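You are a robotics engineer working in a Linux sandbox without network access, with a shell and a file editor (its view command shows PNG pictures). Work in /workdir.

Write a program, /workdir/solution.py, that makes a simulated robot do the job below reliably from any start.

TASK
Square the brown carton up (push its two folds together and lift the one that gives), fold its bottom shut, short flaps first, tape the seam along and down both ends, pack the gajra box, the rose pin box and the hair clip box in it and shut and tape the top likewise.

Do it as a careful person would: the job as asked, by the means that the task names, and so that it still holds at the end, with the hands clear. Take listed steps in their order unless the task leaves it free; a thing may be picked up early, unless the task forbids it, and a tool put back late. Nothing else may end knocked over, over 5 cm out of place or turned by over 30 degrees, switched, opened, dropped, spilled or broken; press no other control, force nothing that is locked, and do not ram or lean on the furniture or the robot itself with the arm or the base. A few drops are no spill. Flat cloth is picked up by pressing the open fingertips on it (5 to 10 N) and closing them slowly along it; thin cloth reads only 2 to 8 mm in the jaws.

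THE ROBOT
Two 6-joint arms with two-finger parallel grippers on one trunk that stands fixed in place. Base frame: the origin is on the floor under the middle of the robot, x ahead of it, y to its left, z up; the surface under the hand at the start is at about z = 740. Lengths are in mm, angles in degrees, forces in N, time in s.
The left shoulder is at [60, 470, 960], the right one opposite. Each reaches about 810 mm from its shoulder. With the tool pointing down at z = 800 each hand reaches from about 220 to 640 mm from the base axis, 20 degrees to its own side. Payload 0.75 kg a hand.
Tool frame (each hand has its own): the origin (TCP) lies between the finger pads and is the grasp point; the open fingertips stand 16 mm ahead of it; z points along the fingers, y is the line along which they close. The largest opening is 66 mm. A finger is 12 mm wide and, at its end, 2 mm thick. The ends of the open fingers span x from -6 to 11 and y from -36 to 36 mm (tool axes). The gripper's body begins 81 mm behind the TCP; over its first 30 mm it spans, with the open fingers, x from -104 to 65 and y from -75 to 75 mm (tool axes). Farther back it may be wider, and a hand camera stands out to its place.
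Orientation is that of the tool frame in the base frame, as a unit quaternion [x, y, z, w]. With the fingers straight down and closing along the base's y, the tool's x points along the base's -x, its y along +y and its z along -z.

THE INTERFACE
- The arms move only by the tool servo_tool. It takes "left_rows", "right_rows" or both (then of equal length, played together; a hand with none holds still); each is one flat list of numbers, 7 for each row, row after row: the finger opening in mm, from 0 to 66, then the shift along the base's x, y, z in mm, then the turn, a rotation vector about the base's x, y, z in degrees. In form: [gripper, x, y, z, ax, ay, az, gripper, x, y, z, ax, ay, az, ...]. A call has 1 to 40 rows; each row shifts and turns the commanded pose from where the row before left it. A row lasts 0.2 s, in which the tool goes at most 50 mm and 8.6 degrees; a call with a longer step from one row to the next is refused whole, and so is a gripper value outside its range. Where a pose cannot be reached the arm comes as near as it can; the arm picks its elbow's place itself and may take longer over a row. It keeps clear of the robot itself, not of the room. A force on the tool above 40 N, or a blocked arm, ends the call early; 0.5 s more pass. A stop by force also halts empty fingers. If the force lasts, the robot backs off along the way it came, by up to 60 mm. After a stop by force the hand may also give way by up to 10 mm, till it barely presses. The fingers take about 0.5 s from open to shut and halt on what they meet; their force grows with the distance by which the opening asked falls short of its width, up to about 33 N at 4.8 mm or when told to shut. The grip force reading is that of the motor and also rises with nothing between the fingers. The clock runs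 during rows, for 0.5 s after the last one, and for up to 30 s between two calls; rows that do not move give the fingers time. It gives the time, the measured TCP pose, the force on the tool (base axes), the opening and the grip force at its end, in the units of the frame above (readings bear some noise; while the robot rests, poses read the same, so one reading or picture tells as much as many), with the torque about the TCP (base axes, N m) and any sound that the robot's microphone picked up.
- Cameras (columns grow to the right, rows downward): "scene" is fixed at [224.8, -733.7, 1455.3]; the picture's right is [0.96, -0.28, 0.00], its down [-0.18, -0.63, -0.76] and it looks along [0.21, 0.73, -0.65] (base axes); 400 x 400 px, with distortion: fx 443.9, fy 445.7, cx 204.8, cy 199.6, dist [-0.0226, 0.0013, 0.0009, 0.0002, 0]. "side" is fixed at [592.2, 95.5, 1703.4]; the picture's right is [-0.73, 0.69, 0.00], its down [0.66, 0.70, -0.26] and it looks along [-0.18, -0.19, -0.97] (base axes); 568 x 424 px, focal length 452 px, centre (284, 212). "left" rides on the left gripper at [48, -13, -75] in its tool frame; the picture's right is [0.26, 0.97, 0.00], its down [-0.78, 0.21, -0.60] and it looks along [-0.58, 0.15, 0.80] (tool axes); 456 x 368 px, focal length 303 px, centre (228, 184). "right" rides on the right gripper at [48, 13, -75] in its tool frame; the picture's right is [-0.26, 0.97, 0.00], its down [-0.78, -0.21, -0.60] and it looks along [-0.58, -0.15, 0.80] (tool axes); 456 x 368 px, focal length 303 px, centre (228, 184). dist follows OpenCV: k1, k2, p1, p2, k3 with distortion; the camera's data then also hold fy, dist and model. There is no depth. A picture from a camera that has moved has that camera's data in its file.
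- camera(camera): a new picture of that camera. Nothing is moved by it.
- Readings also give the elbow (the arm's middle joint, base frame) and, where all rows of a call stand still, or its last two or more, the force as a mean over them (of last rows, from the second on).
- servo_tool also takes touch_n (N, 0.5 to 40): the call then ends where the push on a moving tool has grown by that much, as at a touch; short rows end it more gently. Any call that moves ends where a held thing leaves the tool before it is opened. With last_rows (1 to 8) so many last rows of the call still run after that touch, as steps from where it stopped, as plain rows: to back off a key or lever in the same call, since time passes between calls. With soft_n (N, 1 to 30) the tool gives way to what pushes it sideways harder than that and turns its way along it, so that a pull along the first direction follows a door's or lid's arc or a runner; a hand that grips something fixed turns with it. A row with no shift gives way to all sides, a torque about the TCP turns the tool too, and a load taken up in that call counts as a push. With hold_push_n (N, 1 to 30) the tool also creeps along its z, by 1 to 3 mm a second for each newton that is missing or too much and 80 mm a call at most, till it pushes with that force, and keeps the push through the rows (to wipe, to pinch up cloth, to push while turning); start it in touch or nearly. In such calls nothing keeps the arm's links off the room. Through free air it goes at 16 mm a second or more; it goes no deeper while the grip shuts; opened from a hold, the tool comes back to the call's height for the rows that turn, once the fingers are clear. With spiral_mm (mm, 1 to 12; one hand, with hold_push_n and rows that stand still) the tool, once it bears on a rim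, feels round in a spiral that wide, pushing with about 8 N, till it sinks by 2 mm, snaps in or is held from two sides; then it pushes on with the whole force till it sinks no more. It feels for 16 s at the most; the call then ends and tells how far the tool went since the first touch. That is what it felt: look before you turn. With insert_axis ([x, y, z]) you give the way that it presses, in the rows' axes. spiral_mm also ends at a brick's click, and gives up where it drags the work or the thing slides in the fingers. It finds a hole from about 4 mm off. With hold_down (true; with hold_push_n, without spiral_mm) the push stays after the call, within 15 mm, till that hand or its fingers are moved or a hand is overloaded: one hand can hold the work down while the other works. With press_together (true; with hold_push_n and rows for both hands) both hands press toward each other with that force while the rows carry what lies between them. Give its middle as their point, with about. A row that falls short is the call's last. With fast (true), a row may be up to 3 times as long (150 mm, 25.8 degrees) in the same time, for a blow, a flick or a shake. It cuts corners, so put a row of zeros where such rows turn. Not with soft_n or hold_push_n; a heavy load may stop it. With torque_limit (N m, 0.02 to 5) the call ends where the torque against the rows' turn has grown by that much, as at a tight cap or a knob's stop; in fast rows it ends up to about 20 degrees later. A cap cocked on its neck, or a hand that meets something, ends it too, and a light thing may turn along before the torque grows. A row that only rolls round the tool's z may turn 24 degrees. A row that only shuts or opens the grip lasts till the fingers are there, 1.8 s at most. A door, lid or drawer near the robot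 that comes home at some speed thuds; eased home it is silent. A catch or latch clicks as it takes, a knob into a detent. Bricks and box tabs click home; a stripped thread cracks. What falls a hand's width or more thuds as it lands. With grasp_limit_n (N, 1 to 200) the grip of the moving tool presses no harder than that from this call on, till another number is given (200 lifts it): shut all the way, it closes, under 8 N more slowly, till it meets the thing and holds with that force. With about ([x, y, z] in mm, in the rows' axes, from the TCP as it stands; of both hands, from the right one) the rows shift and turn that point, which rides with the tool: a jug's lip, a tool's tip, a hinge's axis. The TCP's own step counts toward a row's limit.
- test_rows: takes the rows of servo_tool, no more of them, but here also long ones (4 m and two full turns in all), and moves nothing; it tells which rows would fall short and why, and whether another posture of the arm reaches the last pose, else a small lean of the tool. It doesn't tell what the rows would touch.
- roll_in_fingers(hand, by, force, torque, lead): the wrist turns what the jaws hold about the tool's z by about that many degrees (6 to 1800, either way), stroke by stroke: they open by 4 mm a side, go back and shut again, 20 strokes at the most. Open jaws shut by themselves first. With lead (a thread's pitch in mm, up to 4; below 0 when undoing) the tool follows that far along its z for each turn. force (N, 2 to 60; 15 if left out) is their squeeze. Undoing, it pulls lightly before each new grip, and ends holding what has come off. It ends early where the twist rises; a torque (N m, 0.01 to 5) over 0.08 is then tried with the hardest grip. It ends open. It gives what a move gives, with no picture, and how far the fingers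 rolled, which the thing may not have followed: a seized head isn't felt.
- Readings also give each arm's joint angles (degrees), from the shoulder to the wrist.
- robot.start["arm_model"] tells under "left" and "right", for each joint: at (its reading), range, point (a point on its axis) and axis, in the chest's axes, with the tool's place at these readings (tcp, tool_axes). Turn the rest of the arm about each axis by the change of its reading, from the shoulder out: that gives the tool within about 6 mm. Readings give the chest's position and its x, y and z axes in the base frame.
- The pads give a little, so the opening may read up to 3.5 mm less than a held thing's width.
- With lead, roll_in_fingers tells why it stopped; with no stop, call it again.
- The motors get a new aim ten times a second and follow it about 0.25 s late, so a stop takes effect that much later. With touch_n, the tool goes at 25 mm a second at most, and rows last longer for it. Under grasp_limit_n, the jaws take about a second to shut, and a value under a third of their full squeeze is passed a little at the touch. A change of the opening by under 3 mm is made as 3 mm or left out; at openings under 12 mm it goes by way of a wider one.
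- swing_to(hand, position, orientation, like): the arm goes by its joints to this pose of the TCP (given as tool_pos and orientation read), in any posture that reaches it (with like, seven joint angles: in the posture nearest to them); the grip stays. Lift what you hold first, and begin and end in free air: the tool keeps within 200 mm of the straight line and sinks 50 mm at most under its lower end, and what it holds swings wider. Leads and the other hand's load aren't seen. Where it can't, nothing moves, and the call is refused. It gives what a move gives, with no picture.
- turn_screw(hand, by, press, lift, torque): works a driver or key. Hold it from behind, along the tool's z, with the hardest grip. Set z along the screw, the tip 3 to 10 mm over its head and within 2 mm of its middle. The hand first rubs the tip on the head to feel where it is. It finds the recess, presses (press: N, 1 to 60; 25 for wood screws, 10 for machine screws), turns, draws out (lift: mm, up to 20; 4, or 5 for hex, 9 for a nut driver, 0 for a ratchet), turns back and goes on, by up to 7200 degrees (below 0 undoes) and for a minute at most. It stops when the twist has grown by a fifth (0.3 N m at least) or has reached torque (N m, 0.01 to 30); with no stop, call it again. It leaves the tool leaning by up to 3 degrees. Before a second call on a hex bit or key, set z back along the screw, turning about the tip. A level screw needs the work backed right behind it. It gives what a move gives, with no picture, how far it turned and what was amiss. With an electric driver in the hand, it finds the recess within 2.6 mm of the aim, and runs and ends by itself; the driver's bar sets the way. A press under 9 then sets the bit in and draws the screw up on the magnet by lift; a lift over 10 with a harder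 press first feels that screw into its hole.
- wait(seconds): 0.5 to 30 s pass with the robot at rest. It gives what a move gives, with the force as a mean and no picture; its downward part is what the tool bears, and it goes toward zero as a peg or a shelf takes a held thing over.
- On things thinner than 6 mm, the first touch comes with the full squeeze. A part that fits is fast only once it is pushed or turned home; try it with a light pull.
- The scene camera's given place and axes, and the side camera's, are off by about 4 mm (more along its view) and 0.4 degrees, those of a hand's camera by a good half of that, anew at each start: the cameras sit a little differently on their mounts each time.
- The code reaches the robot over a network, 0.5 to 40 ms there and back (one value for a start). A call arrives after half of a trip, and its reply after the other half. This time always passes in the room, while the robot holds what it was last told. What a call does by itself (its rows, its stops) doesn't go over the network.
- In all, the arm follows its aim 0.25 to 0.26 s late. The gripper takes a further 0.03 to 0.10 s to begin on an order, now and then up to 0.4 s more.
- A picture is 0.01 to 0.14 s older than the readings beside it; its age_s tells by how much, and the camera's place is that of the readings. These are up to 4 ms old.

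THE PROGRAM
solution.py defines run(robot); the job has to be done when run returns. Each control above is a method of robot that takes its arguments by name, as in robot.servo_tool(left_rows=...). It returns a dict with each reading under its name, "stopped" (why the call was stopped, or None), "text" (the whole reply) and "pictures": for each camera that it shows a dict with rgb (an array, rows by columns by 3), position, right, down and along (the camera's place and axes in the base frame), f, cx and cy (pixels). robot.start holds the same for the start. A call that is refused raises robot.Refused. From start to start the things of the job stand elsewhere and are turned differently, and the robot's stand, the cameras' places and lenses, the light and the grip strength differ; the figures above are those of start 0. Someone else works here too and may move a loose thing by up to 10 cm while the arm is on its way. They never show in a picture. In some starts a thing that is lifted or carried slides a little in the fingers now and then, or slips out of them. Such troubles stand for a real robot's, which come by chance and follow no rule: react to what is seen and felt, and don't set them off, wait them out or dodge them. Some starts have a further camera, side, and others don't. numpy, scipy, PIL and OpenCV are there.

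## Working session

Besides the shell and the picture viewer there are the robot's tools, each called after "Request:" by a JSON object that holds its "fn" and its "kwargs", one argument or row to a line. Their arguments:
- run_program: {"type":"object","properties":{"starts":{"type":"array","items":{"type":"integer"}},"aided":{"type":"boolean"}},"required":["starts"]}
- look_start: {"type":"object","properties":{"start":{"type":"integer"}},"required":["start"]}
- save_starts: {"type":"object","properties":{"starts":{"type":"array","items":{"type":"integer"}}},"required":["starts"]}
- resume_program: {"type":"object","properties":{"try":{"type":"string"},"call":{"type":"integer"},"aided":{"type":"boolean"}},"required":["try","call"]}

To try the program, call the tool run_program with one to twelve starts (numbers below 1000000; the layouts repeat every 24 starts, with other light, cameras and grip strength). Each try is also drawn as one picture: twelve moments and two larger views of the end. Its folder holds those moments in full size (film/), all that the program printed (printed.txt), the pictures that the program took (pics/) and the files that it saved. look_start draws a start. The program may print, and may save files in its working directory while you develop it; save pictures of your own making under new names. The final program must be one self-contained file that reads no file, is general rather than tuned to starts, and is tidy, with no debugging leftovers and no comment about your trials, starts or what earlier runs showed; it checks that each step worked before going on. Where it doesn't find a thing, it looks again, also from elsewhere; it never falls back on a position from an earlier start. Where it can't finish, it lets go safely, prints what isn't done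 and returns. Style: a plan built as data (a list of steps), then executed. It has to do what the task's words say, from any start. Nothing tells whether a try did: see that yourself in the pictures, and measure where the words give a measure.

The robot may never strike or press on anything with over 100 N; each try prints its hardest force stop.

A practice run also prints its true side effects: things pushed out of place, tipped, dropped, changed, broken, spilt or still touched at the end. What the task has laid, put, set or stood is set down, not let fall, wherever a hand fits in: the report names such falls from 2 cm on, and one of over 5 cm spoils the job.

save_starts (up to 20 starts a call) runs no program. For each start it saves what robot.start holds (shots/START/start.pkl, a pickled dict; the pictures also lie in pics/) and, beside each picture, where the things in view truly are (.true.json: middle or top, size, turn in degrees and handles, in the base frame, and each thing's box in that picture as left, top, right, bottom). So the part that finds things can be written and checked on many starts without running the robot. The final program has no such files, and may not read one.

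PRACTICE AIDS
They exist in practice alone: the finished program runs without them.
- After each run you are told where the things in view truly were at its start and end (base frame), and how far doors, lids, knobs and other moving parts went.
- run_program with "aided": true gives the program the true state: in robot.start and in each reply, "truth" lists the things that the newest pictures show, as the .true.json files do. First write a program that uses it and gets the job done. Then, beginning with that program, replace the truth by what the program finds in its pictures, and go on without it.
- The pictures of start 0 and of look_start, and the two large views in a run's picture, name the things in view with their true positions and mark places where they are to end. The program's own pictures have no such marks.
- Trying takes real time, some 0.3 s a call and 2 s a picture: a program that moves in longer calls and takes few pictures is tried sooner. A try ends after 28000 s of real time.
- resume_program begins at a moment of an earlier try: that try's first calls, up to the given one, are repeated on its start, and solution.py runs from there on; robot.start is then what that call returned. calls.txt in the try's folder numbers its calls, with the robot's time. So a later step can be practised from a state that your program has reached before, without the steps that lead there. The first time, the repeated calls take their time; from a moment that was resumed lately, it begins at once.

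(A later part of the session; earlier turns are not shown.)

Request:
{"fn": "run_program", "kwargs": {
  "starts": [40,55,62,49,63,64,65,66,67,68,69,70],
  "aided": true
}}

```text
start 40: the program ran to its end; ended at 613 s after 256 calls; force stops 0; side effects: carton back bottom is still touched; tape gun is still touched; picture: runs/125_start40/film.png
truly, at the start (base frame, mm): brown carton middle [371.0, -51.0, 742.0], turned -93.0 degrees; gajra box middle [387.0, 113.0, 758.0], turned -167.0 degrees; brown carton inside top [332.0, -49.0, 813.0], turned -93.0 degrees; rose pin box middle [387.0, 213.0, 755.0], turned -17.0 degrees; hair clip box middle [512.0, 115.0, 757.0], turned 71.0 degrees; brown carton back bottom flap middle [284.0, -187.0, 751.0], turned to 0.0 degrees (shut 90.0, open 0.0); brown carton back wall middle [365.0, -191.0, 751.0], turned to 178.0 degrees (shut 90.0, open 0.0); brown carton left bottom flap middle [295.0, -17.0, 748.0], turned to 0.0 degrees (shut 90.0, open 0.0); brown carton right bottom flap middle [286.0, -217.0, 744.0], turned to -0.0 degrees (shut 90.0, open 0.0); brown carton front bottom flap middle [290.0, -47.0, 742.0], turned to 0.0 degrees (shut 90.0, open 0.0); brown carton left wall middle [373.0, -21.0, 748.0], turned to 2.0 degrees (shut 90.0, open 0.0); brown carton right wall middle [363.0, -221.0, 744.0], turned to 2.0 degrees (shut 90.0, open 0.0); brown carton back top flap middle [446.0, -195.0, 751.0], turned to 0.0 degrees (shut 90.0, open 0.0); brown carton right top flap middle [441.0, -225.0, 744.0], turned to -0.0 degrees (shut 90.0, open 0.0); brown carton front top flap middle [452.0, -55.0, 742.0], turned to 0.0 degrees (shut 90.0, open 0.0); brown carton left top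 flap middle [450.0, -25.0, 748.0], turned to 0.0 degrees (shut 90.0, open 0.0)
truly, at the end (base frame, mm): brown carton middle [325.0, -89.0, 856.0], turned -20.0 degrees; gajra box middle [413.0, 239.0, 758.0], turned 1.0 degrees; brown carton inside top [350.0, -21.0, 896.0], turned -20.0 degrees; rose pin box middle [273.0, 240.0, 755.0], turned -1.0 degrees; hair clip box middle [539.0, 239.0, 757.0], turned 180.0 degrees; brown carton back bottom flap middle [363.0, 13.0, 902.0], turned to 90.3 degrees (shut 90.0, open 0.0); brown carton back wall middle [375.0, 46.0, 856.0], turned to 90.7 degrees (shut 90.0, open 0.0); red tape gun middle [595.0, -135.0, 1015.0], turned 143.0 degrees; brown carton left bottom flap middle [288.0, 1.0, 898.0], turned to 90.0 degrees (shut 90.0, open 0.0); brown carton right bottom flap middle [413.0, -43.0, 898.0], turned to 90.0 degrees (shut 90.0, open 0.0); brown carton front bottom flap middle [338.0, -55.0, 902.0], turned to 90.3 degrees (shut 90.0, open 0.0); brown carton left wall middle [255.0, 13.0, 856.0], turned to 89.3 degrees (shut 90.0, open 0.0); brown carton right wall middle [446.0, -56.0, 856.0], turned to 89.3 degrees (shut 90.0, open 0.0); brown carton left top flap middle [255.0, 13.0, 779.0], turned to 0.0 degrees (shut 90.0, open 0.0); brown carton front top flap middle [325.0, -89.0, 775.0], turned to -0.4 degrees (shut 90.0, open 0.0); carton leaflet middle [690.0, -140.0, 873.0], turned -90.0 degrees
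truly, parts that move: brown carton back bottom flap turns from 90 (shut) to 0 (open) degrees: 0 at the start, -0.4 to 90.3 on the way, 90.3 at the end; brown carton back wall turns from 90 (shut) to 0 (open) degrees: 178 at the start, 45 to 178 on the way, 90.7 at the end; brown carton left bottom flap turns from 90 (shut) to 0 (open) degrees: 0 at the start, 0 to 133.4 on the way, 90 at the end; brown carton right bottom flap turns from 90 (shut) to 0 (open) degrees: -0 at the start, -0 to 132.3 on the way, 90 at the end; brown carton front bottom flap turns from 90 (shut) to 0 (open) degrees: 0 at the start, -0.2 to 90.4 on the way, 90.3 at the end; brown carton left wall turns from 90 (shut) to 0 (open) degrees: 2 at the start, 2 to 135 on the way, 89.3 at the end; brown carton right wall turns from 90 (shut) to 0 (open) degrees: 2 at the start, 2 to 135 on the way, 89.3 at the end; brown carton back top flap turns from 90 (shut) to 0 (open) degrees: 0 at the start, -0.5 to 3.6 on the way, 1.6 at the end

start 55: the program ran to its end; ended at 572 s after 241 calls; force stops 0; side effects: carton back bottom is still touched; tape gun is still touched; picture: runs/125_start55/film.png
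truly, at the start (base frame, mm): brown carton middle [407.0, -83.0, 742.0], turned -70.0 degrees; gajra box middle [349.0, 160.0, 758.0], turned -168.0 degrees; brown carton inside top [370.0, -97.0, 813.0], turned -70.0 degrees; rose pin box middle [494.0, 107.0, 755.0], turned 159.0 degrees; hair clip box middle [644.0, 159.0, 757.0], turned -176.0 degrees; brown carton left bottom flap middle [324.0, -82.0, 748.0], turned to 0.0 degrees (shut 90.0, open 0.0); brown carton front bottom flap middle [331.0, -112.0, 742.0], turned to 0.0 degrees (shut 90.0, open 0.0); brown carton back bottom flap middle [379.0, -243.0, 751.0], turned to 0.0 degrees (shut 90.0, open 0.0); brown carton left wall middle [396.0, -55.0, 748.0], turned to 2.0 degrees (shut 90.0, open 0.0); brown carton left top flap middle [469.0, -28.0, 748.0], turned to 0.0 degrees (shut 90.0, open 0.0); brown carton back wall middle [456.0, -215.0, 751.0], turned to 178.0 degrees (shut 90.0, open 0.0); brown carton right bottom flap middle [393.0, -270.0, 744.0], turned to -0.0 degrees (shut 90.0, open 0.0); brown carton right wall middle [466.0, -243.0, 744.0], turned to 2.0 degrees (shut 90.0, open 0.0); brown carton front top flap middle [483.0, -55.0, 742.0], turned to 0.0 degrees (shut 90.0, open 0.0); brown carton back top flap middle [532.0, -186.0, 751.0], turned to 0.0 degrees (shut 90.0, open 0.0); brown carton right top flap middle [539.0, -216.0, 744.0], turned to -0.0 degrees (shut 90.0, open 0.0)
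truly, at the end (base frame, mm): brown carton middle [342.0, -91.0, 856.0], turned -18.0 degrees; gajra box middle [327.0, 243.0, 758.0], turned -180.0 degrees; brown carton inside top [365.0, -23.0, 896.0], turned -18.0 degrees; rose pin box middle [465.0, 241.0, 755.0], turned -179.0 degrees; hair clip box middle [644.0, 159.0, 757.0], turned -176.0 degrees; brown carton back bottom flap middle [377.0, 11.0, 902.0], turned to 90.3 degrees (shut 90.0, open 0.0); brown carton back wall middle [388.0, 45.0, 856.0], turned to 90.4 degrees (shut 90.0, open 0.0); red tape gun middle [610.0, -119.0, 1025.0], turned 147.0 degrees; brown carton right bottom flap middle [428.0, -44.0, 898.0], turned to 90.0 degrees (shut 90.0, open 0.0); brown carton left bottom flap middle [302.0, -2.0, 898.0], turned to 90.0 degrees (shut 90.0, open 0.0); brown carton front bottom flap middle [353.0, -57.0, 902.0], turned to 90.3 degrees (shut 90.0, open 0.0); brown carton right wall middle [462.0, -55.0, 856.0], turned to 89.6 degrees (shut 90.0, open 0.0); brown carton left wall middle [268.0, 9.0, 856.0], turned to 89.6 degrees (shut 90.0, open 0.0); brown carton right top flap middle [462.0, -55.0, 779.0], turned to 0.0 degrees (shut 90.0, open 0.0); brown carton left top flap middle [268.0, 9.0, 779.0], turned to -0.0 degrees (shut 90.0, open 0.0); brown carton front top flap middle [342.0, -92.0, 775.0], turned to -0.6 degrees (shut 90.0, open 0.0)
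truly, parts that move: brown carton left bottom flap turns from 90 (shut) to 0 (open) degrees: 0 at the start, 0 to 134.9 on the way, 90 at the end; brown carton front bottom flap turns from 90 (shut) to 0 (open) degrees: 0 at the start, -0.5 to 90.4 on the way, 90.3 at the end; brown carton back bottom flap turns from 90 (shut) to 0 (open) degrees: 0 at the start, -0.2 to 90.4 on the way, 90.3 at the end; brown carton left wall turns from 90 (shut) to 0 (open) degrees: 2 at the start, 2 to 135 on the way, 89.6 at the end; brown carton left top flap turns from 90 (shut) to 0 (open) degrees: 0 at the start, 0 to 0 on the way, -0 at the end; brown carton back wall turns from 90 (shut) to 0 (open) degrees: 178 at the start, 45 to 178 on the way, 90.4 at the end; brown carton right bottom flap turns from 90 (shut) to 0 (open) degrees: -0 at the start, -0.2 to 134.7 on the way, 90 at the end; brown carton right wall turns from 90 (shut) to 0 (open) degrees: 2 at the start, 2 to 135 on the way, 89.6 at the end

start 62: the program ran to its end; ended at 501 s after 205 calls; force stops 0; side effects: none; picture: runs/125_start62/film.png
truly, at the start (base frame, mm): brown carton middle [397.0, -129.0, 742.0], turned -90.0 degrees; gajra box middle [297.0, 59.0, 758.0], turned 108.0 degrees; brown carton inside top [358.0, -129.0, 813.0], turned -90.0 degrees; rose pin box middle [520.0, 185.0, 755.0], turned 10.0 degrees; hair clip box middle [429.0, 52.0, 757.0], turned -49.0 degrees; brown carton left bottom flap middle [320.0, -99.0, 748.0], turned to 0.0 degrees (shut 90.0, open 0.0); brown carton front bottom flap middle [316.0, -129.0, 742.0], turned to 0.0 degrees (shut 90.0, open 0.0); brown carton back bottom flap middle [315.0, -269.0, 751.0], turned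 to 0.0 degrees (shut 90.0, open 0.0); brown carton left wall middle [397.0, -99.0, 748.0], turned to 2.0 degrees (shut 90.0, open 0.0); brown carton back wall middle [396.0, -269.0, 751.0], turned to 178.0 degrees (shut 90.0, open 0.0); brown carton right bottom flap middle [319.0, -299.0, 744.0], turned to -0.0 degrees (shut 90.0, open 0.0); brown carton right wall middle [396.0, -300.0, 744.0], turned to 2.0 degrees (shut 90.0, open 0.0); brown carton left top flap middle [475.0, -100.0, 748.0], turned to 0.0 degrees (shut 90.0, open 0.0); brown carton front top flap middle [478.0, -130.0, 742.0], turned to 0.0 degrees (shut 90.0, open 0.0); brown carton back top flap middle [478.0, -270.0, 751.0], turned to 0.0 degrees (shut 90.0, open 0.0); brown carton right top flap middle [473.0, -300.0, 744.0], turned to -0.0 degrees (shut 90.0, open 0.0)
truly, at the end (base frame, mm): brown carton middle [324.0, -106.0, 856.0], turned 1.0 degrees; gajra box middle [276.0, 189.0, 758.0], turned -178.0 degrees; brown carton inside top [323.0, -34.0, 896.0], turned 1.0 degrees; rose pin box middle [520.0, 185.0, 755.0], turned 10.0 degrees; hair clip box middle [405.0, 189.0, 757.0], turned 1.0 degrees; brown carton left bottom flap middle [256.0, -35.0, 906.0], turned to 77.6 degrees (shut 90.0, open 0.0); brown carton front bottom flap middle [324.0, -105.0, 938.0], turned to 1.1 degrees (shut 90.0, open 0.0); brown carton left wall middle [221.0, -36.0, 856.0], turned to 90.2 degrees (shut 90.0, open 0.0); brown carton back bottom flap middle [321.0, 37.0, 938.0], turned to 1.1 degrees (shut 90.0, open 0.0); brown carton right bottom flap middle [410.0, -33.0, 931.0], turned to 24.6 degrees (shut 90.0, open 0.0); brown carton left top flap middle [220.0, -35.0, 779.0], turned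 to -1.0 degrees (shut 90.0, open 0.0); brown carton back wall middle [321.0, 38.0, 856.0], turned to 89.8 degrees (shut 90.0, open 0.0); brown carton front top flap middle [324.0, -103.0, 775.0], turned to 4.7 degrees (shut 90.0, open 0.0); brown carton right wall middle [424.0, -33.0, 856.0], turned to 90.2 degrees (shut 90.0, open 0.0); brown carton back top flap middle [321.0, 37.0, 775.0], turned to 1.5 degrees (shut 90.0, open 0.0); brown carton right top flap middle [424.0, -33.0, 779.0], turned to 1.4 degrees (shut 90.0, open 0.0)
truly, parts that move: brown carton left bottom flap turns from 90 (shut) to 0 (open) degrees: 0 at the start, -0.2 to 135.1 on the way, 77.6 at the end; brown carton front bottom flap turns from 90 (shut) to 0 (open) degrees: 0 at the start, -0.5 to 4.1 on the way, 1.1 at the end; brown carton back bottom flap turns from 90 (shut) to 0 (open) degrees: 0 at the start, 0 to 4.5 on the way, 1.1 at the end; brown carton left wall turns from 90 (shut) to 0 (open) degrees: 2 at the start, 2 to 135 on the way, 90.2 at the end; brown carton back wall turns from 90 (shut) to 0 (open) degrees: 178 at the start, 45 to 178 on the way, 89.8 at the end; brown carton right bottom flap turns from 90 (shut) to 0 (open) degrees: -0 at the start, -0.3 to 53.2 on the way, 24.6 at the end; brown carton right wall turns from 90 (shut) to 0 (open) degrees: 2 at the start, 2 to 135 on the way, 90.2 at the end; brown carton left top flap turns from 90 (shut) to 0 (open) degrees: 0 at the start, -4 to 0 on the way, -1 at the end

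start 49: the program ran to its end; ended at 638 s after 285 calls; force stops 0; side effects: carton back bottom is still touched; tape gun is still touched; picture: runs/125_start49/film.png
truly, at the start (base frame, mm): brown carton middle [399.0, -132.0, 742.0], turned -96.0 degrees; gajra box middle [331.0, 94.0, 758.0], turned -88.0 degrees; brown carton inside top [360.0, -128.0, 813.0], turned -96.0 degrees; rose pin box middle [476.0, 47.0, 755.0], turned -46.0 degrees; hair clip box middle [611.0, 98.0, 757.0], turned 100.0 degrees; brown carton back wall middle [385.0, -271.0, 751.0], turned to 178.0 degrees (shut 90.0, open 0.0); brown carton back bottom flap middle [304.0, -263.0, 751.0], turned to 0.0 degrees (shut 90.0, open 0.0); brown carton front bottom flap middle [318.0, -124.0, 742.0], turned to 0.0 degrees (shut 90.0, open 0.0); brown carton left wall middle [402.0, -102.0, 748.0], turned to 2.0 degrees (shut 90.0, open 0.0); brown carton right bottom flap middle [305.0, -293.0, 744.0], turned to -0.0 degrees (shut 90.0, open 0.0); brown carton left bottom flap middle [325.0, -94.0, 748.0], turned to 0.0 degrees (shut 90.0, open 0.0); brown carton back top flap middle [466.0, -280.0, 751.0], turned to 0.0 degrees (shut 90.0, open 0.0); brown carton front top flap middle [480.0, -140.0, 742.0], turned to 0.0 degrees (shut 90.0, open 0.0); brown carton left top flap middle [479.0, -110.0, 748.0], turned to 0.0 degrees (shut 90.0, open 0.0); red tape gun middle [471.0, -481.0, 769.0], turned 2.0 degrees; carton leaflet middle [741.0, -231.0, 873.0], turned -89.0 degrees
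truly, at the end (base frame, mm): brown carton middle [339.0, -90.0, 856.0], turned -20.0 degrees; gajra box middle [329.0, 140.0, 758.0], turned 180.0 degrees; brown carton inside top [363.0, -22.0, 896.0], turned -20.0 degrees; rose pin box middle [466.0, 142.0, 755.0], turned 0.0 degrees; hair clip box middle [611.0, 98.0, 757.0], turned 100.0 degrees; brown carton back bottom flap middle [376.0, 12.0, 902.0], turned to 90.3 degrees (shut 90.0, open 0.0); brown carton back wall middle [389.0, 45.0, 856.0], turned to 90.3 degrees (shut 90.0, open 0.0); red tape gun middle [604.0, -130.0, 1016.0], turned 145.0 degrees; brown carton right bottom flap middle [426.0, -45.0, 898.0], turned to 90.0 degrees (shut 90.0, open 0.0); brown carton left bottom flap middle [301.0, 0.0, 898.0], turned to 90.0 degrees (shut 90.0, open 0.0); brown carton front bottom flap middle [351.0, -56.0, 902.0], turned to 90.2 degrees (shut 90.0, open 0.0); brown carton right wall middle [459.0, -57.0, 856.0], turned to 89.7 degrees (shut 90.0, open 0.0); brown carton left wall middle [268.0, 13.0, 856.0], turned to 89.7 degrees (shut 90.0, open 0.0); brown carton back top flap middle [388.0, 44.0, 775.0], turned to 1.6 degrees (shut 90.0, open 0.0); brown carton right top flap middle [459.0, -58.0, 779.0], turned to 0.0 degrees (shut 90.0, open 0.0); brown carton left top flap middle [268.0, 13.0, 779.0], turned to -0.0 degrees (shut 90.0, open 0.0)
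truly, parts that move: brown carton back wall turns from 90 (shut) to 0 (open) degrees: 178 at the start, 45 to 178 on the way, 90.3 at the end; brown carton back bottom flap turns from 90 (shut) to 0 (open) degrees: 0 at the start, -1.2 to 90.4 on the way, 90.3 at the end; brown carton front bottom flap turns from 90 (shut) to 0 (open) degrees: 0 at the start, -0.1 to 90.4 on the way, 90.2 at the end; brown carton left wall turns from 90 (shut) to 0 (open) degrees: 2 at the start, 2 to 135 on the way, 89.7 at the end; brown carton right bottom flap turns from 90 (shut) to 0 (open) degrees: -0 at the start, -0 to 134.4 on the way, 90 at the end; brown carton left bottom flap turns from 90 (shut) to 0 (open) degrees: 0 at the start, -0.3 to 133.9 on the way, 90 at the end; brown carton back top flap turns from 90 (shut) to 0 (open) degrees: 0 at the start, 0 to 2.4 on the way, 1.6 at the end; brown carton front top flap turns from 90 (shut) to 0 (open) degrees: 0 at the start, -0.8 to 2.1 on the way, -0.6 at the end

start 63: the program ran to its end; ended at 568 s after 241 calls; force stops 0; side effects: carton back bottom is still touched; tape gun is still touched; picture: runs/125_start63/film.png
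truly, at the start (base frame, mm): brown carton middle [416.0, -94.0, 742.0], turned -71.0 degrees; gajra box middle [318.0, 163.0, 758.0], turned -73.0 degrees; brown carton inside top [379.0, -106.0, 813.0], turned -71.0 degrees; rose pin box middle [450.0, 147.0, 755.0], turned 49.0 degrees; hair clip box middle [685.0, 143.0, 757.0], turned 45.0 degrees; brown carton back bottom flap middle [384.0, -252.0, 751.0], turned to 0.0 degrees (shut 90.0, open 0.0); brown carton back wall middle [461.0, -226.0, 751.0], turned to 178.0 degrees (shut 90.0, open 0.0); brown carton front bottom flap middle [339.0, -119.0, 742.0], turned to 0.0 degrees (shut 90.0, open 0.0); brown carton left bottom flap middle [333.0, -90.0, 748.0], turned to 0.0 degrees (shut 90.0, open 0.0); brown carton left wall middle [407.0, -65.0, 748.0], turned to 2.0 degrees (shut 90.0, open 0.0); brown carton back top flap middle [538.0, -200.0, 751.0], turned to 0.0 degrees (shut 90.0, open 0.0); brown carton front top flap middle [493.0, -68.0, 742.0], turned to 0.0 degrees (shut 90.0, open 0.0); brown carton left top flap middle [480.0, -40.0, 748.0], turned to 0.0 degrees (shut 90.0, open 0.0); red tape gun middle [440.0, -410.0, 769.0], turned 3.0 degrees; carton leaflet middle [727.0, -184.0, 873.0], turned -88.0 degrees
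truly, at the end (base frame, mm): brown carton middle [336.0, -90.0, 856.0], turned -18.0 degrees; gajra box middle [320.0, 241.0, 758.0], turned -179.0 degrees; brown carton inside top [358.0, -22.0, 896.0], turned -18.0 degrees; rose pin box middle [453.0, 239.0, 755.0], turned 1.0 degrees; hair clip box middle [607.0, 221.0, 757.0], turned 46.0 degrees; brown carton back bottom flap middle [369.0, 13.0, 902.0], turned to 90.3 degrees (shut 90.0, open 0.0); brown carton back wall middle [380.0, 47.0, 856.0], turned to 90.3 degrees (shut 90.0, open 0.0); red tape gun middle [603.0, -117.0, 1014.0], turned 149.0 degrees; brown carton right bottom flap middle [421.0, -42.0, 898.0], turned to 90.0 degrees (shut 90.0, open 0.0); brown carton left bottom flap middle [295.0, -2.0, 898.0], turned to 90.0 degrees (shut 90.0, open 0.0); brown carton front bottom flap middle [347.0, -56.0, 902.0], turned to 90.3 degrees (shut 90.0, open 0.0); brown carton left wall middle [261.0, 9.0, 856.0], turned to 89.7 degrees (shut 90.0, open 0.0); brown carton back top flap middle [380.0, 46.0, 775.0], turned to 1.6 degrees (shut 90.0, open 0.0); brown carton left top flap middle [261.0, 9.0, 779.0], turned to 0.0 degrees (shut 90.0, open 0.0); carton leaflet middle [727.0, -184.0, 873.0], turned -88.0 degrees
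truly, parts that move: brown carton back bottom flap turns from 90 (shut) to 0 (open) degrees: 0 at the start, -2.6 to 90.4 on the way, 90.3 at the end; brown carton back wall turns from 90 (shut) to 0 (open) degrees: 178 at the start, 45 to 178 on the way, 90.3 at the end; brown carton front bottom flap turns from 90 (shut) to 0 (open) degrees: 0 at the start, -0.7 to 90.4 on the way, 90.3 at the end; brown carton left bottom flap turns from 90 (shut) to 0 (open) degrees: 0 at the start, 0 to 133.3 on the way, 90 at the end; brown carton left wall turns from 90 (shut) to 0 (open) degrees: 2 at the start, 2 to 135 on the way, 89.7 at the end; brown carton back top flap turns from 90 (shut) to 0 (open) degrees: 0 at the start, -0.2 to 2.5 on the way, 1.6 at the end; brown carton front top flap turns from 90 (shut) to 0 (open) degrees: 0 at the start, 0 to 2 on the way, 0.1 at the end; brown carton left top flap turns from 90 (shut) to 0 (open) degrees: 0 at the start, 0 to 0 on the way, 0 at the end

start 64: the program ran to its end; ended at 795 s after 372 calls; force stops 0; side effects: carton back bottom is still touched; tape gun is still touched; picture: runs/125_start64/film.png
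truly, at the start (base frame, mm): brown carton middle [371.0, -51.0, 742.0], turned -93.0 degrees; gajra box middle [387.0, 113.0, 758.0], turned -167.0 degrees; brown carton inside top [332.0, -49.0, 813.0], turned -93.0 degrees; rose pin box middle [387.0, 213.0, 755.0], turned -17.0 degrees; hair clip box middle [512.0, 115.0, 757.0], turned 71.0 degrees; brown carton back wall middle [365.0, -191.0, 751.0], turned to 178.0 degrees (shut 90.0, open 0.0); brown carton back bottom flap middle [284.0, -187.0, 751.0], turned to 0.0 degrees (shut 90.0, open 0.0); brown carton front bottom flap middle [290.0, -47.0, 742.0], turned to 0.0 degrees (shut 90.0, open 0.0); brown carton left wall middle [373.0, -21.0, 748.0], turned to 2.0 degrees (shut 90.0, open 0.0); brown carton left bottom flap middle [295.0, -17.0, 748.0], turned to 0.0 degrees (shut 90.0, open 0.0); brown carton right bottom flap middle [286.0, -217.0, 744.0], turned to -0.0 degrees (shut 90.0, open 0.0); brown carton right wall middle [363.0, -221.0, 744.0], turned to 2.0 degrees (shut 90.0, open 0.0); brown carton back top flap middle [446.0, -195.0, 751.0], turned to 0.0 degrees (shut 90.0, open 0.0); brown carton front top flap middle [452.0, -55.0, 742.0], turned to 0.0 degrees (shut 90.0, open 0.0); brown carton left top flap middle [450.0, -25.0, 748.0], turned to 0.0 degrees (shut 90.0, open 0.0); brown carton right top flap middle [441.0, -225.0, 744.0], turned to -0.0 degrees (shut 90.0, open 0.0)
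truly, at the end (base frame, mm): brown carton middle [310.0, -82.0, 856.0], turned -23.0 degrees; gajra box middle [416.0, 240.0, 758.0], turned 179.0 degrees; brown carton inside top [338.0, -16.0, 896.0], turned -23.0 degrees; rose pin box middle [274.0, 241.0, 755.0], turned -1.0 degrees; hair clip box middle [512.0, 117.0, 757.0], turned 72.0 degrees; brown carton back bottom flap middle [354.0, 17.0, 902.0], turned to 90.3 degrees (shut 90.0, open 0.0); brown carton back wall middle [368.0, 50.0, 856.0], turned to 90.6 degrees (shut 90.0, open 0.0); red tape gun middle [587.0, -128.0, 1018.0], turned 144.0 degrees; brown carton right bottom flap middle [400.0, -42.0, 898.0], turned to 90.0 degrees (shut 90.0, open 0.0); brown carton left bottom flap middle [278.0, 10.0, 898.0], turned to 90.0 degrees (shut 90.0, open 0.0); brown carton front bottom flap middle [324.0, -49.0, 902.0], turned to 90.0 degrees (shut 90.0, open 0.0); brown carton right wall middle [432.0, -56.0, 856.0], turned to 89.4 degrees (shut 90.0, open 0.0); brown carton left wall middle [246.0, 25.0, 856.0], turned to 89.4 degrees (shut 90.0, open 0.0); brown carton left top flap middle [246.0, 25.0, 779.0], turned to 0.0 degrees (shut 90.0, open 0.0); brown carton front top flap middle [310.0, -82.0, 775.0], turned to -1.0 degrees (shut 90.0, open 0.0); carton leaflet middle [690.0, -140.0, 873.0], turned -90.0 degrees
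truly, parts that move: brown carton back wall turns from 90 (shut) to 0 (open) degrees: 178 at the start, 45 to 178 on the way, 90.6 at the end; brown carton back bottom flap turns from 90 (shut) to 0 (open) degrees: 0 at the start, -0.3 to 90.4 on the way, 90.3 at the end; brown carton front bottom flap turns from 90 (shut) to 0 (open) degrees: 0 at the start, -0.2 to 90.3 on the way, 90 at the end; brown carton left wall turns from 90 (shut) to 0 (open) degrees: 2 at the start, 2 to 135 on the way, 89.4 at the end; brown carton left bottom flap turns from 90 (shut) to 0 (open) degrees: 0 at the start, -0.5 to 137.4 on the way, 90 at the end; brown carton right bottom flap turns from 90 (shut) to 0 (open) degrees: -0 at the start, -0 to 132.2 on the way, 90 at the end; brown carton right wall turns from 90 (shut) to 0 (open) degrees: 2 at the start, 2 to 135 on the way, 89.4 at the end; brown carton back top flap turns from 90 (shut) to 0 (open) degrees: 0 at the start, -0.4 to 6.6 on the way, 1.4 at the end

start 65: the program ran to its end; ended at 524 s after 224 calls; force stops 0; side effects: carton back bottom is still touched; tape gun is still touched; picture: runs/125_start65/film.png
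truly, at the start (base frame, mm): brown carton middle [424.0, -127.0, 742.0], turned -61.0 degrees; gajra box middle [380.0, 127.0, 758.0], turned 101.0 degrees; brown carton inside top [389.0, -146.0, 813.0], turned -61.0 degrees; rose pin box middle [528.0, 96.0, 755.0], turned -76.0 degrees; hair clip box middle [674.0, 127.0, 757.0], turned -154.0 degrees; brown carton left bottom flap middle [341.0, -138.0, 748.0], turned to 0.0 degrees (shut 90.0, open 0.0); brown carton front bottom flap middle [353.0, -166.0, 742.0], turned to 0.0 degrees (shut 90.0, open 0.0); brown carton left wall middle [409.0, -100.0, 748.0], turned to 2.0 degrees (shut 90.0, open 0.0); brown carton back bottom flap middle [421.0, -288.0, 751.0], turned to 0.0 degrees (shut 90.0, open 0.0); brown carton back wall middle [492.0, -249.0, 751.0], turned to 178.0 degrees (shut 90.0, open 0.0); brown carton left top flap middle [477.0, -63.0, 748.0], turned to 0.0 degrees (shut 90.0, open 0.0); brown carton front top flap middle [495.0, -87.0, 742.0], turned to 0.0 degrees (shut 90.0, open 0.0); brown carton back top flap middle [563.0, -209.0, 751.0], turned to 0.0 degrees (shut 90.0, open 0.0); red tape gun middle [483.0, -486.0, 769.0], turned 8.0 degrees; carton leaflet middle [773.0, -220.0, 873.0], turned -87.0 degrees
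truly, at the end (base frame, mm): brown carton middle [386.0, -92.0, 856.0], turned -25.0 degrees; gajra box middle [382.0, 190.0, 758.0], turned -1.0 degrees; brown carton inside top [417.0, -27.0, 896.0], turned -25.0 degrees; rose pin box middle [528.0, 96.0, 755.0], turned -76.0 degrees; hair clip box middle [612.0, 162.0, 757.0], turned -154.0 degrees; brown carton back bottom flap middle [434.0, 5.0, 902.0], turned to 90.3 degrees (shut 90.0, open 0.0); brown carton back wall middle [449.0, 37.0, 856.0], turned to 90.6 degrees (shut 90.0, open 0.0); red tape gun middle [642.0, -165.0, 1014.0], turned 142.0 degrees; brown carton left bottom flap middle [358.0, 1.0, 898.0], turned to 90.0 degrees (shut 90.0, open 0.0); brown carton right bottom flap middle [478.0, -55.0, 898.0], turned to 90.0 degrees (shut 90.0, open 0.0); brown carton front bottom flap middle [402.0, -60.0, 902.0], turned to 90.2 degrees (shut 90.0, open 0.0); brown carton left wall middle [326.0, 17.0, 856.0], turned to 89.4 degrees (shut 90.0, open 0.0); brown carton right wall middle [510.0, -71.0, 856.0], turned to 89.4 degrees (shut 90.0, open 0.0); brown carton left top flap middle [326.0, 17.0, 779.0], turned to 0.0 degrees (shut 90.0, open 0.0); brown carton right top flap middle [510.0, -71.0, 779.0], turned to -0.0 degrees (shut 90.0, open 0.0); brown carton front top flap middle [387.0, -92.0, 775.0], turned to 0.6 degrees (shut 90.0, open 0.0)
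truly, parts that move: brown carton left bottom flap turns from 90 (shut) to 0 (open) degrees: 0 at the start, -0.3 to 135.6 on the way, 90 at the end; brown carton front bottom flap turns from 90 (shut) to 0 (open) degrees: 0 at the start, -0.1 to 90.4 on the way, 90.2 at the end; brown carton left wall turns from 90 (shut) to 0 (open) degrees: 2 at the start, 2 to 135 on the way, 89.4 at the end; brown carton back bottom flap turns from 90 (shut) to 0 (open) degrees: 0 at the start, -2.9 to 90.4 on the way, 90.3 at the end; brown carton back wall turns from 90 (shut) to 0 (open) degrees: 178 at the start, 45 to 178 on the way, 90.6 at the end; brown carton left top flap turns from 90 (shut) to 0 (open) degrees: 0 at the start, 0 to 0 on the way, 0 at the end; brown carton front top flap turns from 90 (shut) to 0 (open) degrees: 0 at the start, -1.1 to 2.1 on the way, 0.6 at the end; brown carton back top flap turns from 90 (shut) to 0 (open) degrees: 0 at the start, 0 to 2.6 on the way, 1.1 at the end

start 66: the program ran to its end; ended at 936 s after 372 calls; force stops 0; side effects: carton back bottom is still touched; tape gun is still touched; picture: runs/125_start66/film.png
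truly, at the start (base frame, mm): gajra box middle [373.0, 154.0, 758.0], turned -72.0 degrees; brown carton inside top [418.0, -46.0, 813.0], turned -114.0 degrees; rose pin box middle [463.0, 137.0, 755.0], turned -87.0 degrees; hair clip box middle [629.0, 153.0, 757.0], turned -4.0 degrees; brown carton back bottom flap middle [323.0, -158.0, 751.0], turned to 0.0 degrees (shut 90.0, open 0.0); brown carton back wall middle [398.0, -190.0, 751.0], turned to 178.0 degrees (shut 90.0, open 0.0); brown carton right bottom flap middle [315.0, -187.0, 744.0], turned to -0.0 degrees (shut 90.0, open 0.0); brown carton front bottom flap middle [379.0, -30.0, 742.0], turned to 0.0 degrees (shut 90.0, open 0.0); brown carton left bottom flap middle [395.0, -4.0, 748.0], turned to 0.0 degrees (shut 90.0, open 0.0); brown carton right wall middle [385.0, -218.0, 744.0], turned to 2.0 degrees (shut 90.0, open 0.0); brown carton left wall middle [466.0, -35.0, 748.0], turned to 2.0 degrees (shut 90.0, open 0.0); brown carton back top flap middle [472.0, -223.0, 751.0], turned to 0.0 degrees (shut 90.0, open 0.0); brown carton right top flap middle [456.0, -249.0, 744.0], turned to -0.0 degrees (shut 90.0, open 0.0); brown carton front top flap middle [528.0, -95.0, 742.0], turned to 0.0 degrees (shut 90.0, open 0.0); brown carton left top flap middle [537.0, -66.0, 748.0], turned to 0.0 degrees (shut 90.0, open 0.0); carton leaflet middle [710.0, -114.0, 873.0], turned -87.0 degrees
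truly, at the end (base frame, mm): brown carton middle [358.0, -64.0, 856.0], turned -7.0 degrees; gajra box middle [322.0, 189.0, 758.0], turned 1.0 degrees; brown carton inside top [367.0, 8.0, 896.0], turned -7.0 degrees; rose pin box middle [451.0, 189.0, 755.0], turned 180.0 degrees; hair clip box middle [629.0, 153.0, 757.0], turned -4.0 degrees; brown carton back bottom flap middle [374.0, 43.0, 902.0], turned to 90.3 degrees (shut 90.0, open 0.0); brown carton back wall middle [378.0, 79.0, 856.0], turned to 91.0 degrees (shut 90.0, open 0.0); red tape gun middle [596.0, -47.0, 1044.0], turned 149.0 degrees; brown carton right bottom flap middle [434.0, 0.0, 898.0], turned to 90.0 degrees (shut 90.0, open 0.0); brown carton left bottom flap middle [303.0, 15.0, 898.0], turned to 90.0 degrees (shut 90.0, open 0.0); brown carton front bottom flap middle [363.0, -28.0, 902.0], turned to 90.2 degrees (shut 90.0, open 0.0); brown carton right wall middle [469.0, -5.0, 856.0], turned to 89.0 degrees (shut 90.0, open 0.0); brown carton left wall middle [267.0, 20.0, 856.0], turned to 89.0 degrees (shut 90.0, open 0.0); brown carton right top flap middle [469.0, -5.0, 779.0], turned to -0.0 degrees (shut 90.0, open 0.0); brown carton left top flap middle [267.0, 20.0, 779.0], turned to 0.0 degrees (shut 90.0, open 0.0); brown carton front top flap middle [358.0, -64.0, 775.0], turned to 0.3 degrees (shut 90.0, open 0.0)
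truly, parts that move: brown carton back bottom flap turns from 90 (shut) to 0 (open) degrees: 0 at the start, -0.4 to 90.4 on the way, 90.3 at the end; brown carton back wall turns from 90 (shut) to 0 (open) degrees: 178 at the start, 45 to 178 on the way, 91 at the end; brown carton right bottom flap turns from 90 (shut) to 0 (open) degrees: -0 at the start, -0 to 136.5 on the way, 90 at the end; brown carton front bottom flap turns from 90 (shut) to 0 (open) degrees: 0 at the start, -0.5 to 90.4 on the way, 90.2 at the end; brown carton left bottom flap turns from 90 (shut) to 0 (open) degrees: 0 at the start, 0 to 134.6 on the way, 90 at the end; brown carton right wall turns from 90 (shut) to 0 (open) degrees: 2 at the start, 2 to 135 on the way, 89 at the end; brown carton left wall turns from 90 (shut) to 0 (open) degrees: 2 at the start, 2 to 135 on the way, 89 at the end; brown carton back top flap turns from 90 (shut) to 0 (open) degrees: 0 at the start, -0.4 to 3.4 on the way, 1.9 at the end

start 67: the program ran to its end; ended at 539 s after 232 calls; force stops 0; side effects: carton back bottom is still touched; tape gun is still touched; picture: runs/125_start67/film.png
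truly, at the start (base frame, mm): brown carton middle [354.0, -72.0, 742.0], turned -73.0 degrees; gajra box middle [352.0, 137.0, 758.0], turned 131.0 degrees; brown carton inside top [316.0, -83.0, 813.0], turned -73.0 degrees; rose pin box middle [525.0, 14.0, 755.0], turned 72.0 degrees; hair clip box middle [478.0, 164.0, 757.0], turned -63.0 degrees; brown carton left bottom flap middle [272.0, -65.0, 748.0], turned to 0.0 degrees (shut 90.0, open 0.0); brown carton left wall middle [346.0, -43.0, 748.0], turned to 2.0 degrees (shut 90.0, open 0.0); brown carton front bottom flap middle [277.0, -95.0, 742.0], turned to 0.0 degrees (shut 90.0, open 0.0); brown carton back wall middle [395.0, -206.0, 751.0], turned to 178.0 degrees (shut 90.0, open 0.0); brown carton back bottom flap middle [317.0, -229.0, 751.0], turned to 0.0 degrees (shut 90.0, open 0.0); brown carton left top flap middle [420.0, -20.0, 748.0], turned to 0.0 degrees (shut 90.0, open 0.0); brown carton front top flap middle [432.0, -48.0, 742.0], turned to 0.0 degrees (shut 90.0, open 0.0); brown carton back top flap middle [473.0, -182.0, 751.0], turned to 0.0 degrees (shut 90.0, open 0.0); carton leaflet middle [684.0, -123.0, 873.0], turned -90.0 degrees; red tape gun middle [534.0, -429.0, 769.0], turned 0.0 degrees
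truly, at the end (base frame, mm): brown carton middle [338.0, -92.0, 856.0], turned -18.0 degrees; gajra box middle [321.0, 237.0, 758.0], turned -179.0 degrees; brown carton inside top [360.0, -24.0, 896.0], turned -18.0 degrees; rose pin box middle [555.0, 240.0, 755.0], turned 180.0 degrees; hair clip box middle [478.0, 164.0, 757.0], turned -63.0 degrees; brown carton back bottom flap middle [372.0, 10.0, 902.0], turned to 90.3 degrees (shut 90.0, open 0.0); brown carton back wall middle [383.0, 44.0, 856.0], turned to 90.3 degrees (shut 90.0, open 0.0); red tape gun middle [602.0, -129.0, 1018.0], turned 149.0 degrees; brown carton right bottom flap middle [423.0, -45.0, 898.0], turned to 90.0 degrees (shut 90.0, open 0.0); brown carton left bottom flap middle [297.0, -4.0, 898.0], turned to 90.0 degrees (shut 90.0, open 0.0); brown carton front bottom flap middle [349.0, -58.0, 902.0], turned to 90.3 degrees (shut 90.0, open 0.0); brown carton right wall middle [457.0, -56.0, 856.0], turned to 89.7 degrees (shut 90.0, open 0.0); brown carton left wall middle [263.0, 8.0, 856.0], turned to 89.7 degrees (shut 90.0, open 0.0); brown carton back top flap middle [382.0, 43.0, 775.0], turned to 1.2 degrees (shut 90.0, open 0.0); brown carton right top flap middle [457.0, -56.0, 779.0], turned to 0.0 degrees (shut 90.0, open 0.0); brown carton left top flap middle [263.0, 8.0, 779.0], turned to -0.0 degrees (shut 90.0, open 0.0)
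truly, parts that move: brown carton left bottom flap turns from 90 (shut) to 0 (open) degrees: 0 at the start, -0.3 to 136.4 on the way, 90 at the end; brown carton left wall turns from 90 (shut) to 0 (open) degrees: 2 at the start, 2 to 135 on the way, 89.7 at the end; brown carton front bottom flap turns from 90 (shut) to 0 (open) degrees: 0 at the start, -0.1 to 90.3 on the way, 90.3 at the end; brown carton back wall turns from 90 (shut) to 0 (open) degrees: 178 at the start, 45 to 178 on the way, 90.3 at the end; brown carton back bottom flap turns from 90 (shut) to 0 (open) degrees: 0 at the start, -1.2 to 90.4 on the way, 90.3 at the end; brown carton left top flap turns from 90 (shut) to 0 (open) degrees: 0 at the start, 0 to 0 on the way, -0 at the end; brown carton front top flap turns from 90 (shut) to 0 (open) degrees: 0 at the start, -0.4 to 1.7 on the way, 0.1 at the end; brown carton back top flap turns from 90 (shut) to 0 (open) degrees: 0 at the start, -0.4 to 1.9 on the way, 1.2 at the end

start 68: the program ran to its end; ended at 506 s after 219 calls; force stops 0; side effects: carton back bottom is still touched; tape gun is still touched; picture: runs/125_start68/film.png
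truly, at the start (base frame, mm): gajra box middle [375.0, 122.0, 758.0], turned -160.0 degrees; brown carton inside top [402.0, -78.0, 813.0], turned -100.0 degrees; rose pin box middle [509.0, 154.0, 755.0], turned 79.0 degrees; hair clip box middle [652.0, 188.0, 757.0], turned 35.0 degrees; brown carton front bottom flap middle [361.0, -71.0, 742.0], turned to 0.0 degrees (shut 90.0, open 0.0); brown carton back bottom flap middle [335.0, -208.0, 751.0], turned to 0.0 degrees (shut 90.0, open 0.0); brown carton left bottom flap middle [370.0, -42.0, 748.0], turned to 0.0 degrees (shut 90.0, open 0.0); brown carton right bottom flap middle [334.0, -238.0, 744.0], turned to -0.0 degrees (shut 90.0, open 0.0); brown carton back wall middle [415.0, -223.0, 751.0], turned to 178.0 degrees (shut 90.0, open 0.0); brown carton left wall middle [446.0, -56.0, 748.0], turned to 2.0 degrees (shut 90.0, open 0.0); brown carton right wall middle [410.0, -253.0, 744.0], turned to 2.0 degrees (shut 90.0, open 0.0); brown carton left top flap middle [523.0, -70.0, 748.0], turned to 0.0 degrees (shut 90.0, open 0.0); brown carton front top flap middle [521.0, -100.0, 742.0], turned to 0.0 degrees (shut 90.0, open 0.0); brown carton back top flap middle [495.0, -238.0, 751.0], turned to 0.0 degrees (shut 90.0, open 0.0); brown carton right top flap middle [486.0, -267.0, 744.0], turned to -0.0 degrees (shut 90.0, open 0.0); red tape gun middle [441.0, -415.0, 769.0], turned 10.0 degrees
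truly, at the end (base frame, mm): brown carton middle [343.0, -87.0, 856.0], turned -18.0 degrees; gajra box middle [322.0, 239.0, 758.0], turned 1.0 degrees; brown carton inside top [365.0, -19.0, 896.0], turned -18.0 degrees; rose pin box middle [509.0, 154.0, 755.0], turned 79.0 degrees; hair clip box middle [652.0, 188.0, 757.0], turned 35.0 degrees; brown carton back bottom flap middle [377.0, 16.0, 902.0], turned to 90.3 degrees (shut 90.0, open 0.0); brown carton back wall middle [388.0, 50.0, 856.0], turned to 90.1 degrees (shut 90.0, open 0.0); red tape gun middle [609.0, -117.0, 1020.0], turned 150.0 degrees; brown carton left bottom flap middle [303.0, 2.0, 898.0], turned to 90.0 degrees (shut 90.0, open 0.0); brown carton right bottom flap middle [428.0, -39.0, 898.0], turned to 90.0 degrees (shut 90.0, open 0.0); brown carton front bottom flap middle [354.0, -53.0, 902.0], turned to 90.2 degrees (shut 90.0, open 0.0); brown carton left wall middle [269.0, 13.0, 856.0], turned to 89.9 degrees (shut 90.0, open 0.0); brown carton right wall middle [462.0, -50.0, 856.0], turned to 89.9 degrees (shut 90.0, open 0.0); brown carton left top flap middle [269.0, 13.0, 779.0], turned to -0.0 degrees (shut 90.0, open 0.0); brown carton right top flap middle [462.0, -51.0, 779.0], turned to 0.0 degrees (shut 90.0, open 0.0); brown carton front top flap middle [343.0, -87.0, 775.0], turned to -0.6 degrees (shut 90.0, open 0.0)
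truly, parts that move: brown carton front bottom flap turns from 90 (shut) to 0 (open) degrees: 0 at the start, -0.2 to 90.4 on the way, 90.2 at the end; brown carton back bottom flap turns from 90 (shut) to 0 (open) degrees: 0 at the start, -0.3 to 90.4 on the way, 90.3 at the end; brown carton left bottom flap turns from 90 (shut) to 0 (open) degrees: 0 at the start, 0 to 135 on the way, 90 at the end; brown carton right bottom flap turns from 90 (shut) to 0 (open) degrees: -0 at the start, -0 to 136.3 on the way, 90 at the end; brown carton back wall turns from 90 (shut) to 0 (open) degrees: 178 at the start, 45 to 178 on the way, 90.1 at the end; brown carton left wall turns from 90 (shut) to 0 (open) degrees: 2 at the start, 2 to 135 on the way, 89.9 at the end; brown carton right wall turns from 90 (shut) to 0 (open) degrees: 2 at the start, 2 to 135 on the way, 89.9 at the end; brown carton left top flap turns from 90 (shut) to 0 (open) degrees: 0 at the start, 0 to 0 on the way, -0 at the end

start 69: the program ran to its end; ended at 578 s after 256 calls; force stops 0; side effects: carton back bottom is still touched; tape gun is still touched; picture: runs/125_start69/film.png
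truly, at the start (base frame, mm): gajra box middle [314.0, 191.0, 758.0], turned 104.0 degrees; brown carton inside top [394.0, -38.0, 813.0], turned -90.0 degrees; rose pin box middle [456.0, 182.0, 755.0], turned -82.0 degrees; hair clip box middle [554.0, 157.0, 757.0], turned -74.0 degrees; brown carton left bottom flap middle [357.0, -8.0, 748.0], turned to 0.0 degrees (shut 90.0, open 0.0); brown carton front bottom flap middle [353.0, -38.0, 742.0], turned to 0.0 degrees (shut 90.0, open 0.0); brown carton left wall middle [434.0, -9.0, 748.0], turned to 2.0 degrees (shut 90.0, open 0.0); brown carton back bottom flap middle [352.0, -178.0, 751.0], turned to 0.0 degrees (shut 90.0, open 0.0); brown carton back wall middle [433.0, -179.0, 751.0], turned to 178.0 degrees (shut 90.0, open 0.0); brown carton right bottom flap middle [355.0, -208.0, 744.0], turned to -0.0 degrees (shut 90.0, open 0.0); brown carton left top flap middle [511.0, -9.0, 748.0], turned to 0.0 degrees (shut 90.0, open 0.0); brown carton right wall middle [433.0, -209.0, 744.0], turned to 2.0 degrees (shut 90.0, open 0.0); brown carton front top flap middle [515.0, -39.0, 742.0], turned to 0.0 degrees (shut 90.0, open 0.0); brown carton back top flap middle [514.0, -179.0, 751.0], turned to 0.0 degrees (shut 90.0, open 0.0); brown carton right top flap middle [510.0, -209.0, 744.0], turned to -0.0 degrees (shut 90.0, open 0.0); carton leaflet middle [711.0, -65.0, 873.0], turned -90.0 degrees
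truly, at the end (base frame, mm): brown carton middle [344.0, -90.0, 856.0], turned -20.0 degrees; gajra box middle [335.0, 239.0, 758.0], turned 0.0 degrees; brown carton inside top [369.0, -23.0, 896.0], turned -20.0 degrees; rose pin box middle [473.0, 239.0, 755.0], turned 180.0 degrees; hair clip box middle [554.0, 157.0, 757.0], turned -74.0 degrees; brown carton back bottom flap middle [383.0, 11.0, 902.0], turned to 90.3 degrees (shut 90.0, open 0.0); brown carton back wall middle [395.0, 44.0, 856.0], turned to 90.4 degrees (shut 90.0, open 0.0); red tape gun middle [611.0, -116.0, 1007.0], turned 176.0 degrees; brown carton right bottom flap middle [432.0, -46.0, 898.0], turned to 90.0 degrees (shut 90.0, open 0.0); brown carton left bottom flap middle [307.0, 0.0, 898.0], turned to 90.0 degrees (shut 90.0, open 0.0); brown carton front bottom flap middle [357.0, -57.0, 903.0], turned to 89.1 degrees (shut 90.0, open 0.0); brown carton right wall middle [465.0, -58.0, 856.0], turned to 89.6 degrees (shut 90.0, open 0.0); brown carton left wall middle [274.0, 13.0, 856.0], turned to 89.6 degrees (shut 90.0, open 0.0); brown carton back top flap middle [395.0, 43.0, 775.0], turned to 1.4 degrees (shut 90.0, open 0.0); brown carton right top flap middle [465.0, -59.0, 779.0], turned to 0.0 degrees (shut 90.0, open 0.0); brown carton left top flap middle [274.0, 13.0, 779.0], turned to -0.0 degrees (shut 90.0, open 0.0)
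truly, parts that move: brown carton left bottom flap turns from 90 (shut) to 0 (open) degrees: 0 at the start, -0.1 to 135.7 on the way, 90 at the end; brown carton front bottom flap turns from 90 (shut) to 0 (open) degrees: 0 at the start, 0 to 90.3 on the way, 89.1 at the end; brown carton left wall turns from 90 (shut) to 0 (open) degrees: 2 at the start, 2 to 135 on the way, 89.6 at the end; brown carton back bottom flap turns from 90 (shut) to 0 (open) degrees: 0 at the start, -0.3 to 90.4 on the way, 90.3 at the end; brown carton back wall turns from 90 (shut) to 0 (open) degrees: 178 at the start, 45 to 178 on the way, 90.4 at the end; brown carton right bottom flap turns from 90 (shut) to 0 (open) degrees: -0 at the start, -0 to 134.2 on the way, 90 at the end; brown carton left top flap turns from 90 (shut) to 0 (open) degrees: 0 at the start, 0 to 0 on the way, -0 at the end; brown carton right wall turns from 90 (shut) to 0 (open) degrees: 2 at the start, 2 to 135 on the way, 89.6 at the end

start 70: the program ran to its end; ended at 540 s after 232 calls; force stops 0; side effects: carton back bottom is still touched; tape gun is still touched; picture: runs/125_start70/film.png
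truly, at the start (base frame, mm): gajra box middle [305.0, 95.0, 758.0], turned -77.0 degrees; brown carton inside top [427.0, -109.0, 813.0], turned -105.0 degrees; rose pin box middle [610.0, 108.0, 755.0], turned -94.0 degrees; hair clip box middle [431.0, 88.0, 757.0], turned 60.0 degrees; brown carton back bottom flap middle [351.0, -233.0, 751.0], turned to 0.0 degrees (shut 90.0, open 0.0); brown carton back wall middle [429.0, -254.0, 751.0], turned to 178.0 degrees (shut 90.0, open 0.0); brown carton right bottom flap middle [347.0, -263.0, 744.0], turned to -0.0 degrees (shut 90.0, open 0.0); brown carton front bottom flap middle [387.0, -98.0, 742.0], turned to 0.0 degrees (shut 90.0, open 0.0); brown carton left bottom flap middle [398.0, -70.0, 748.0], turned to 0.0 degrees (shut 90.0, open 0.0); brown carton right wall middle [421.0, -284.0, 744.0], turned to 2.0 degrees (shut 90.0, open 0.0); brown carton left wall middle [473.0, -90.0, 748.0], turned to 2.0 degrees (shut 90.0, open 0.0); brown carton back top flap middle [508.0, -275.0, 751.0], turned to 0.0 degrees (shut 90.0, open 0.0); brown carton right top flap middle [496.0, -303.0, 744.0], turned to -0.0 degrees (shut 90.0, open 0.0); brown carton front top flap middle [544.0, -140.0, 742.0], turned to 0.0 degrees (shut 90.0, open 0.0); brown carton left top flap middle [548.0, -110.0, 748.0], turned to 0.0 degrees (shut 90.0, open 0.0); carton leaflet middle [697.0, -190.0, 873.0], turned -90.0 degrees
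truly, at the end (base frame, mm): brown carton middle [324.0, -87.0, 856.0], turned -18.0 degrees; gajra box middle [272.0, 192.0, 758.0], turned 1.0 degrees; brown carton inside top [346.0, -19.0, 896.0], turned -18.0 degrees; rose pin box middle [610.0, 108.0, 755.0], turned -94.0 degrees; hair clip box middle [395.0, 190.0, 757.0], turned 0.0 degrees; brown carton back bottom flap middle [358.0, 15.0, 902.0], turned to 90.3 degrees (shut 90.0, open 0.0); brown carton back wall middle [369.0, 49.0, 856.0], turned to 90.6 degrees (shut 90.0, open 0.0); red tape gun middle [592.0, -117.0, 1017.0], turned 149.0 degrees; brown carton left bottom flap middle [284.0, 1.0, 898.0], turned to 90.0 degrees (shut 90.0, open 0.0); brown carton right bottom flap middle [410.0, -39.0, 898.0], turned to 90.0 degrees (shut 90.0, open 0.0); brown carton front bottom flap middle [335.0, -53.0, 902.0], turned to 90.2 degrees (shut 90.0, open 0.0); brown carton left wall middle [250.0, 12.0, 856.0], turned to 89.4 degrees (shut 90.0, open 0.0); brown carton right wall middle [443.0, -50.0, 856.0], turned to 89.4 degrees (shut 90.0, open 0.0); brown carton left top flap middle [250.0, 12.0, 779.0], turned to -0.0 degrees (shut 90.0, open 0.0); brown carton right top flap middle [443.0, -51.0, 779.0], turned to 0.0 degrees (shut 90.0, open 0.0); brown carton front top flap middle [324.0, -88.0, 775.0], turned to -0.9 degrees (shut 90.0, open 0.0)
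truly, parts that move: brown carton back bottom flap turns from 90 (shut) to 0 (open) degrees: 0 at the start, -1 to 90.4 on the way, 90.3 at the end; brown carton back wall turns from 90 (shut) to 0 (open) degrees: 178 at the start, 45 to 178 on the way, 90.6 at the end; brown carton right bottom flap turns from 90 (shut) to 0 (open) degrees: -0 at the start, -0.3 to 137 on the way, 90 at the end; brown carton front bottom flap turns from 90 (shut) to 0 (open) degrees: 0 at the start, -0.2 to 90.4 on the way, 90.2 at the end; brown carton left bottom flap turns from 90 (shut) to 0 (open) degrees: 0 at the start, 0 to 134.9 on the way, 90 at the end; brown carton right wall turns from 90 (shut) to 0 (open) degrees: 2 at the start, 2 to 135 on the way, 89.4 at the end; brown carton left wall turns from 90 (shut) to 0 (open) degrees: 2 at the start, 2 to 135 on the way, 89.4 at the end; brown carton back top flap turns from 90 (shut) to 0 (open) degrees: 0 at the start, 0 to 2.9 on the way, 1.5 at the end
```

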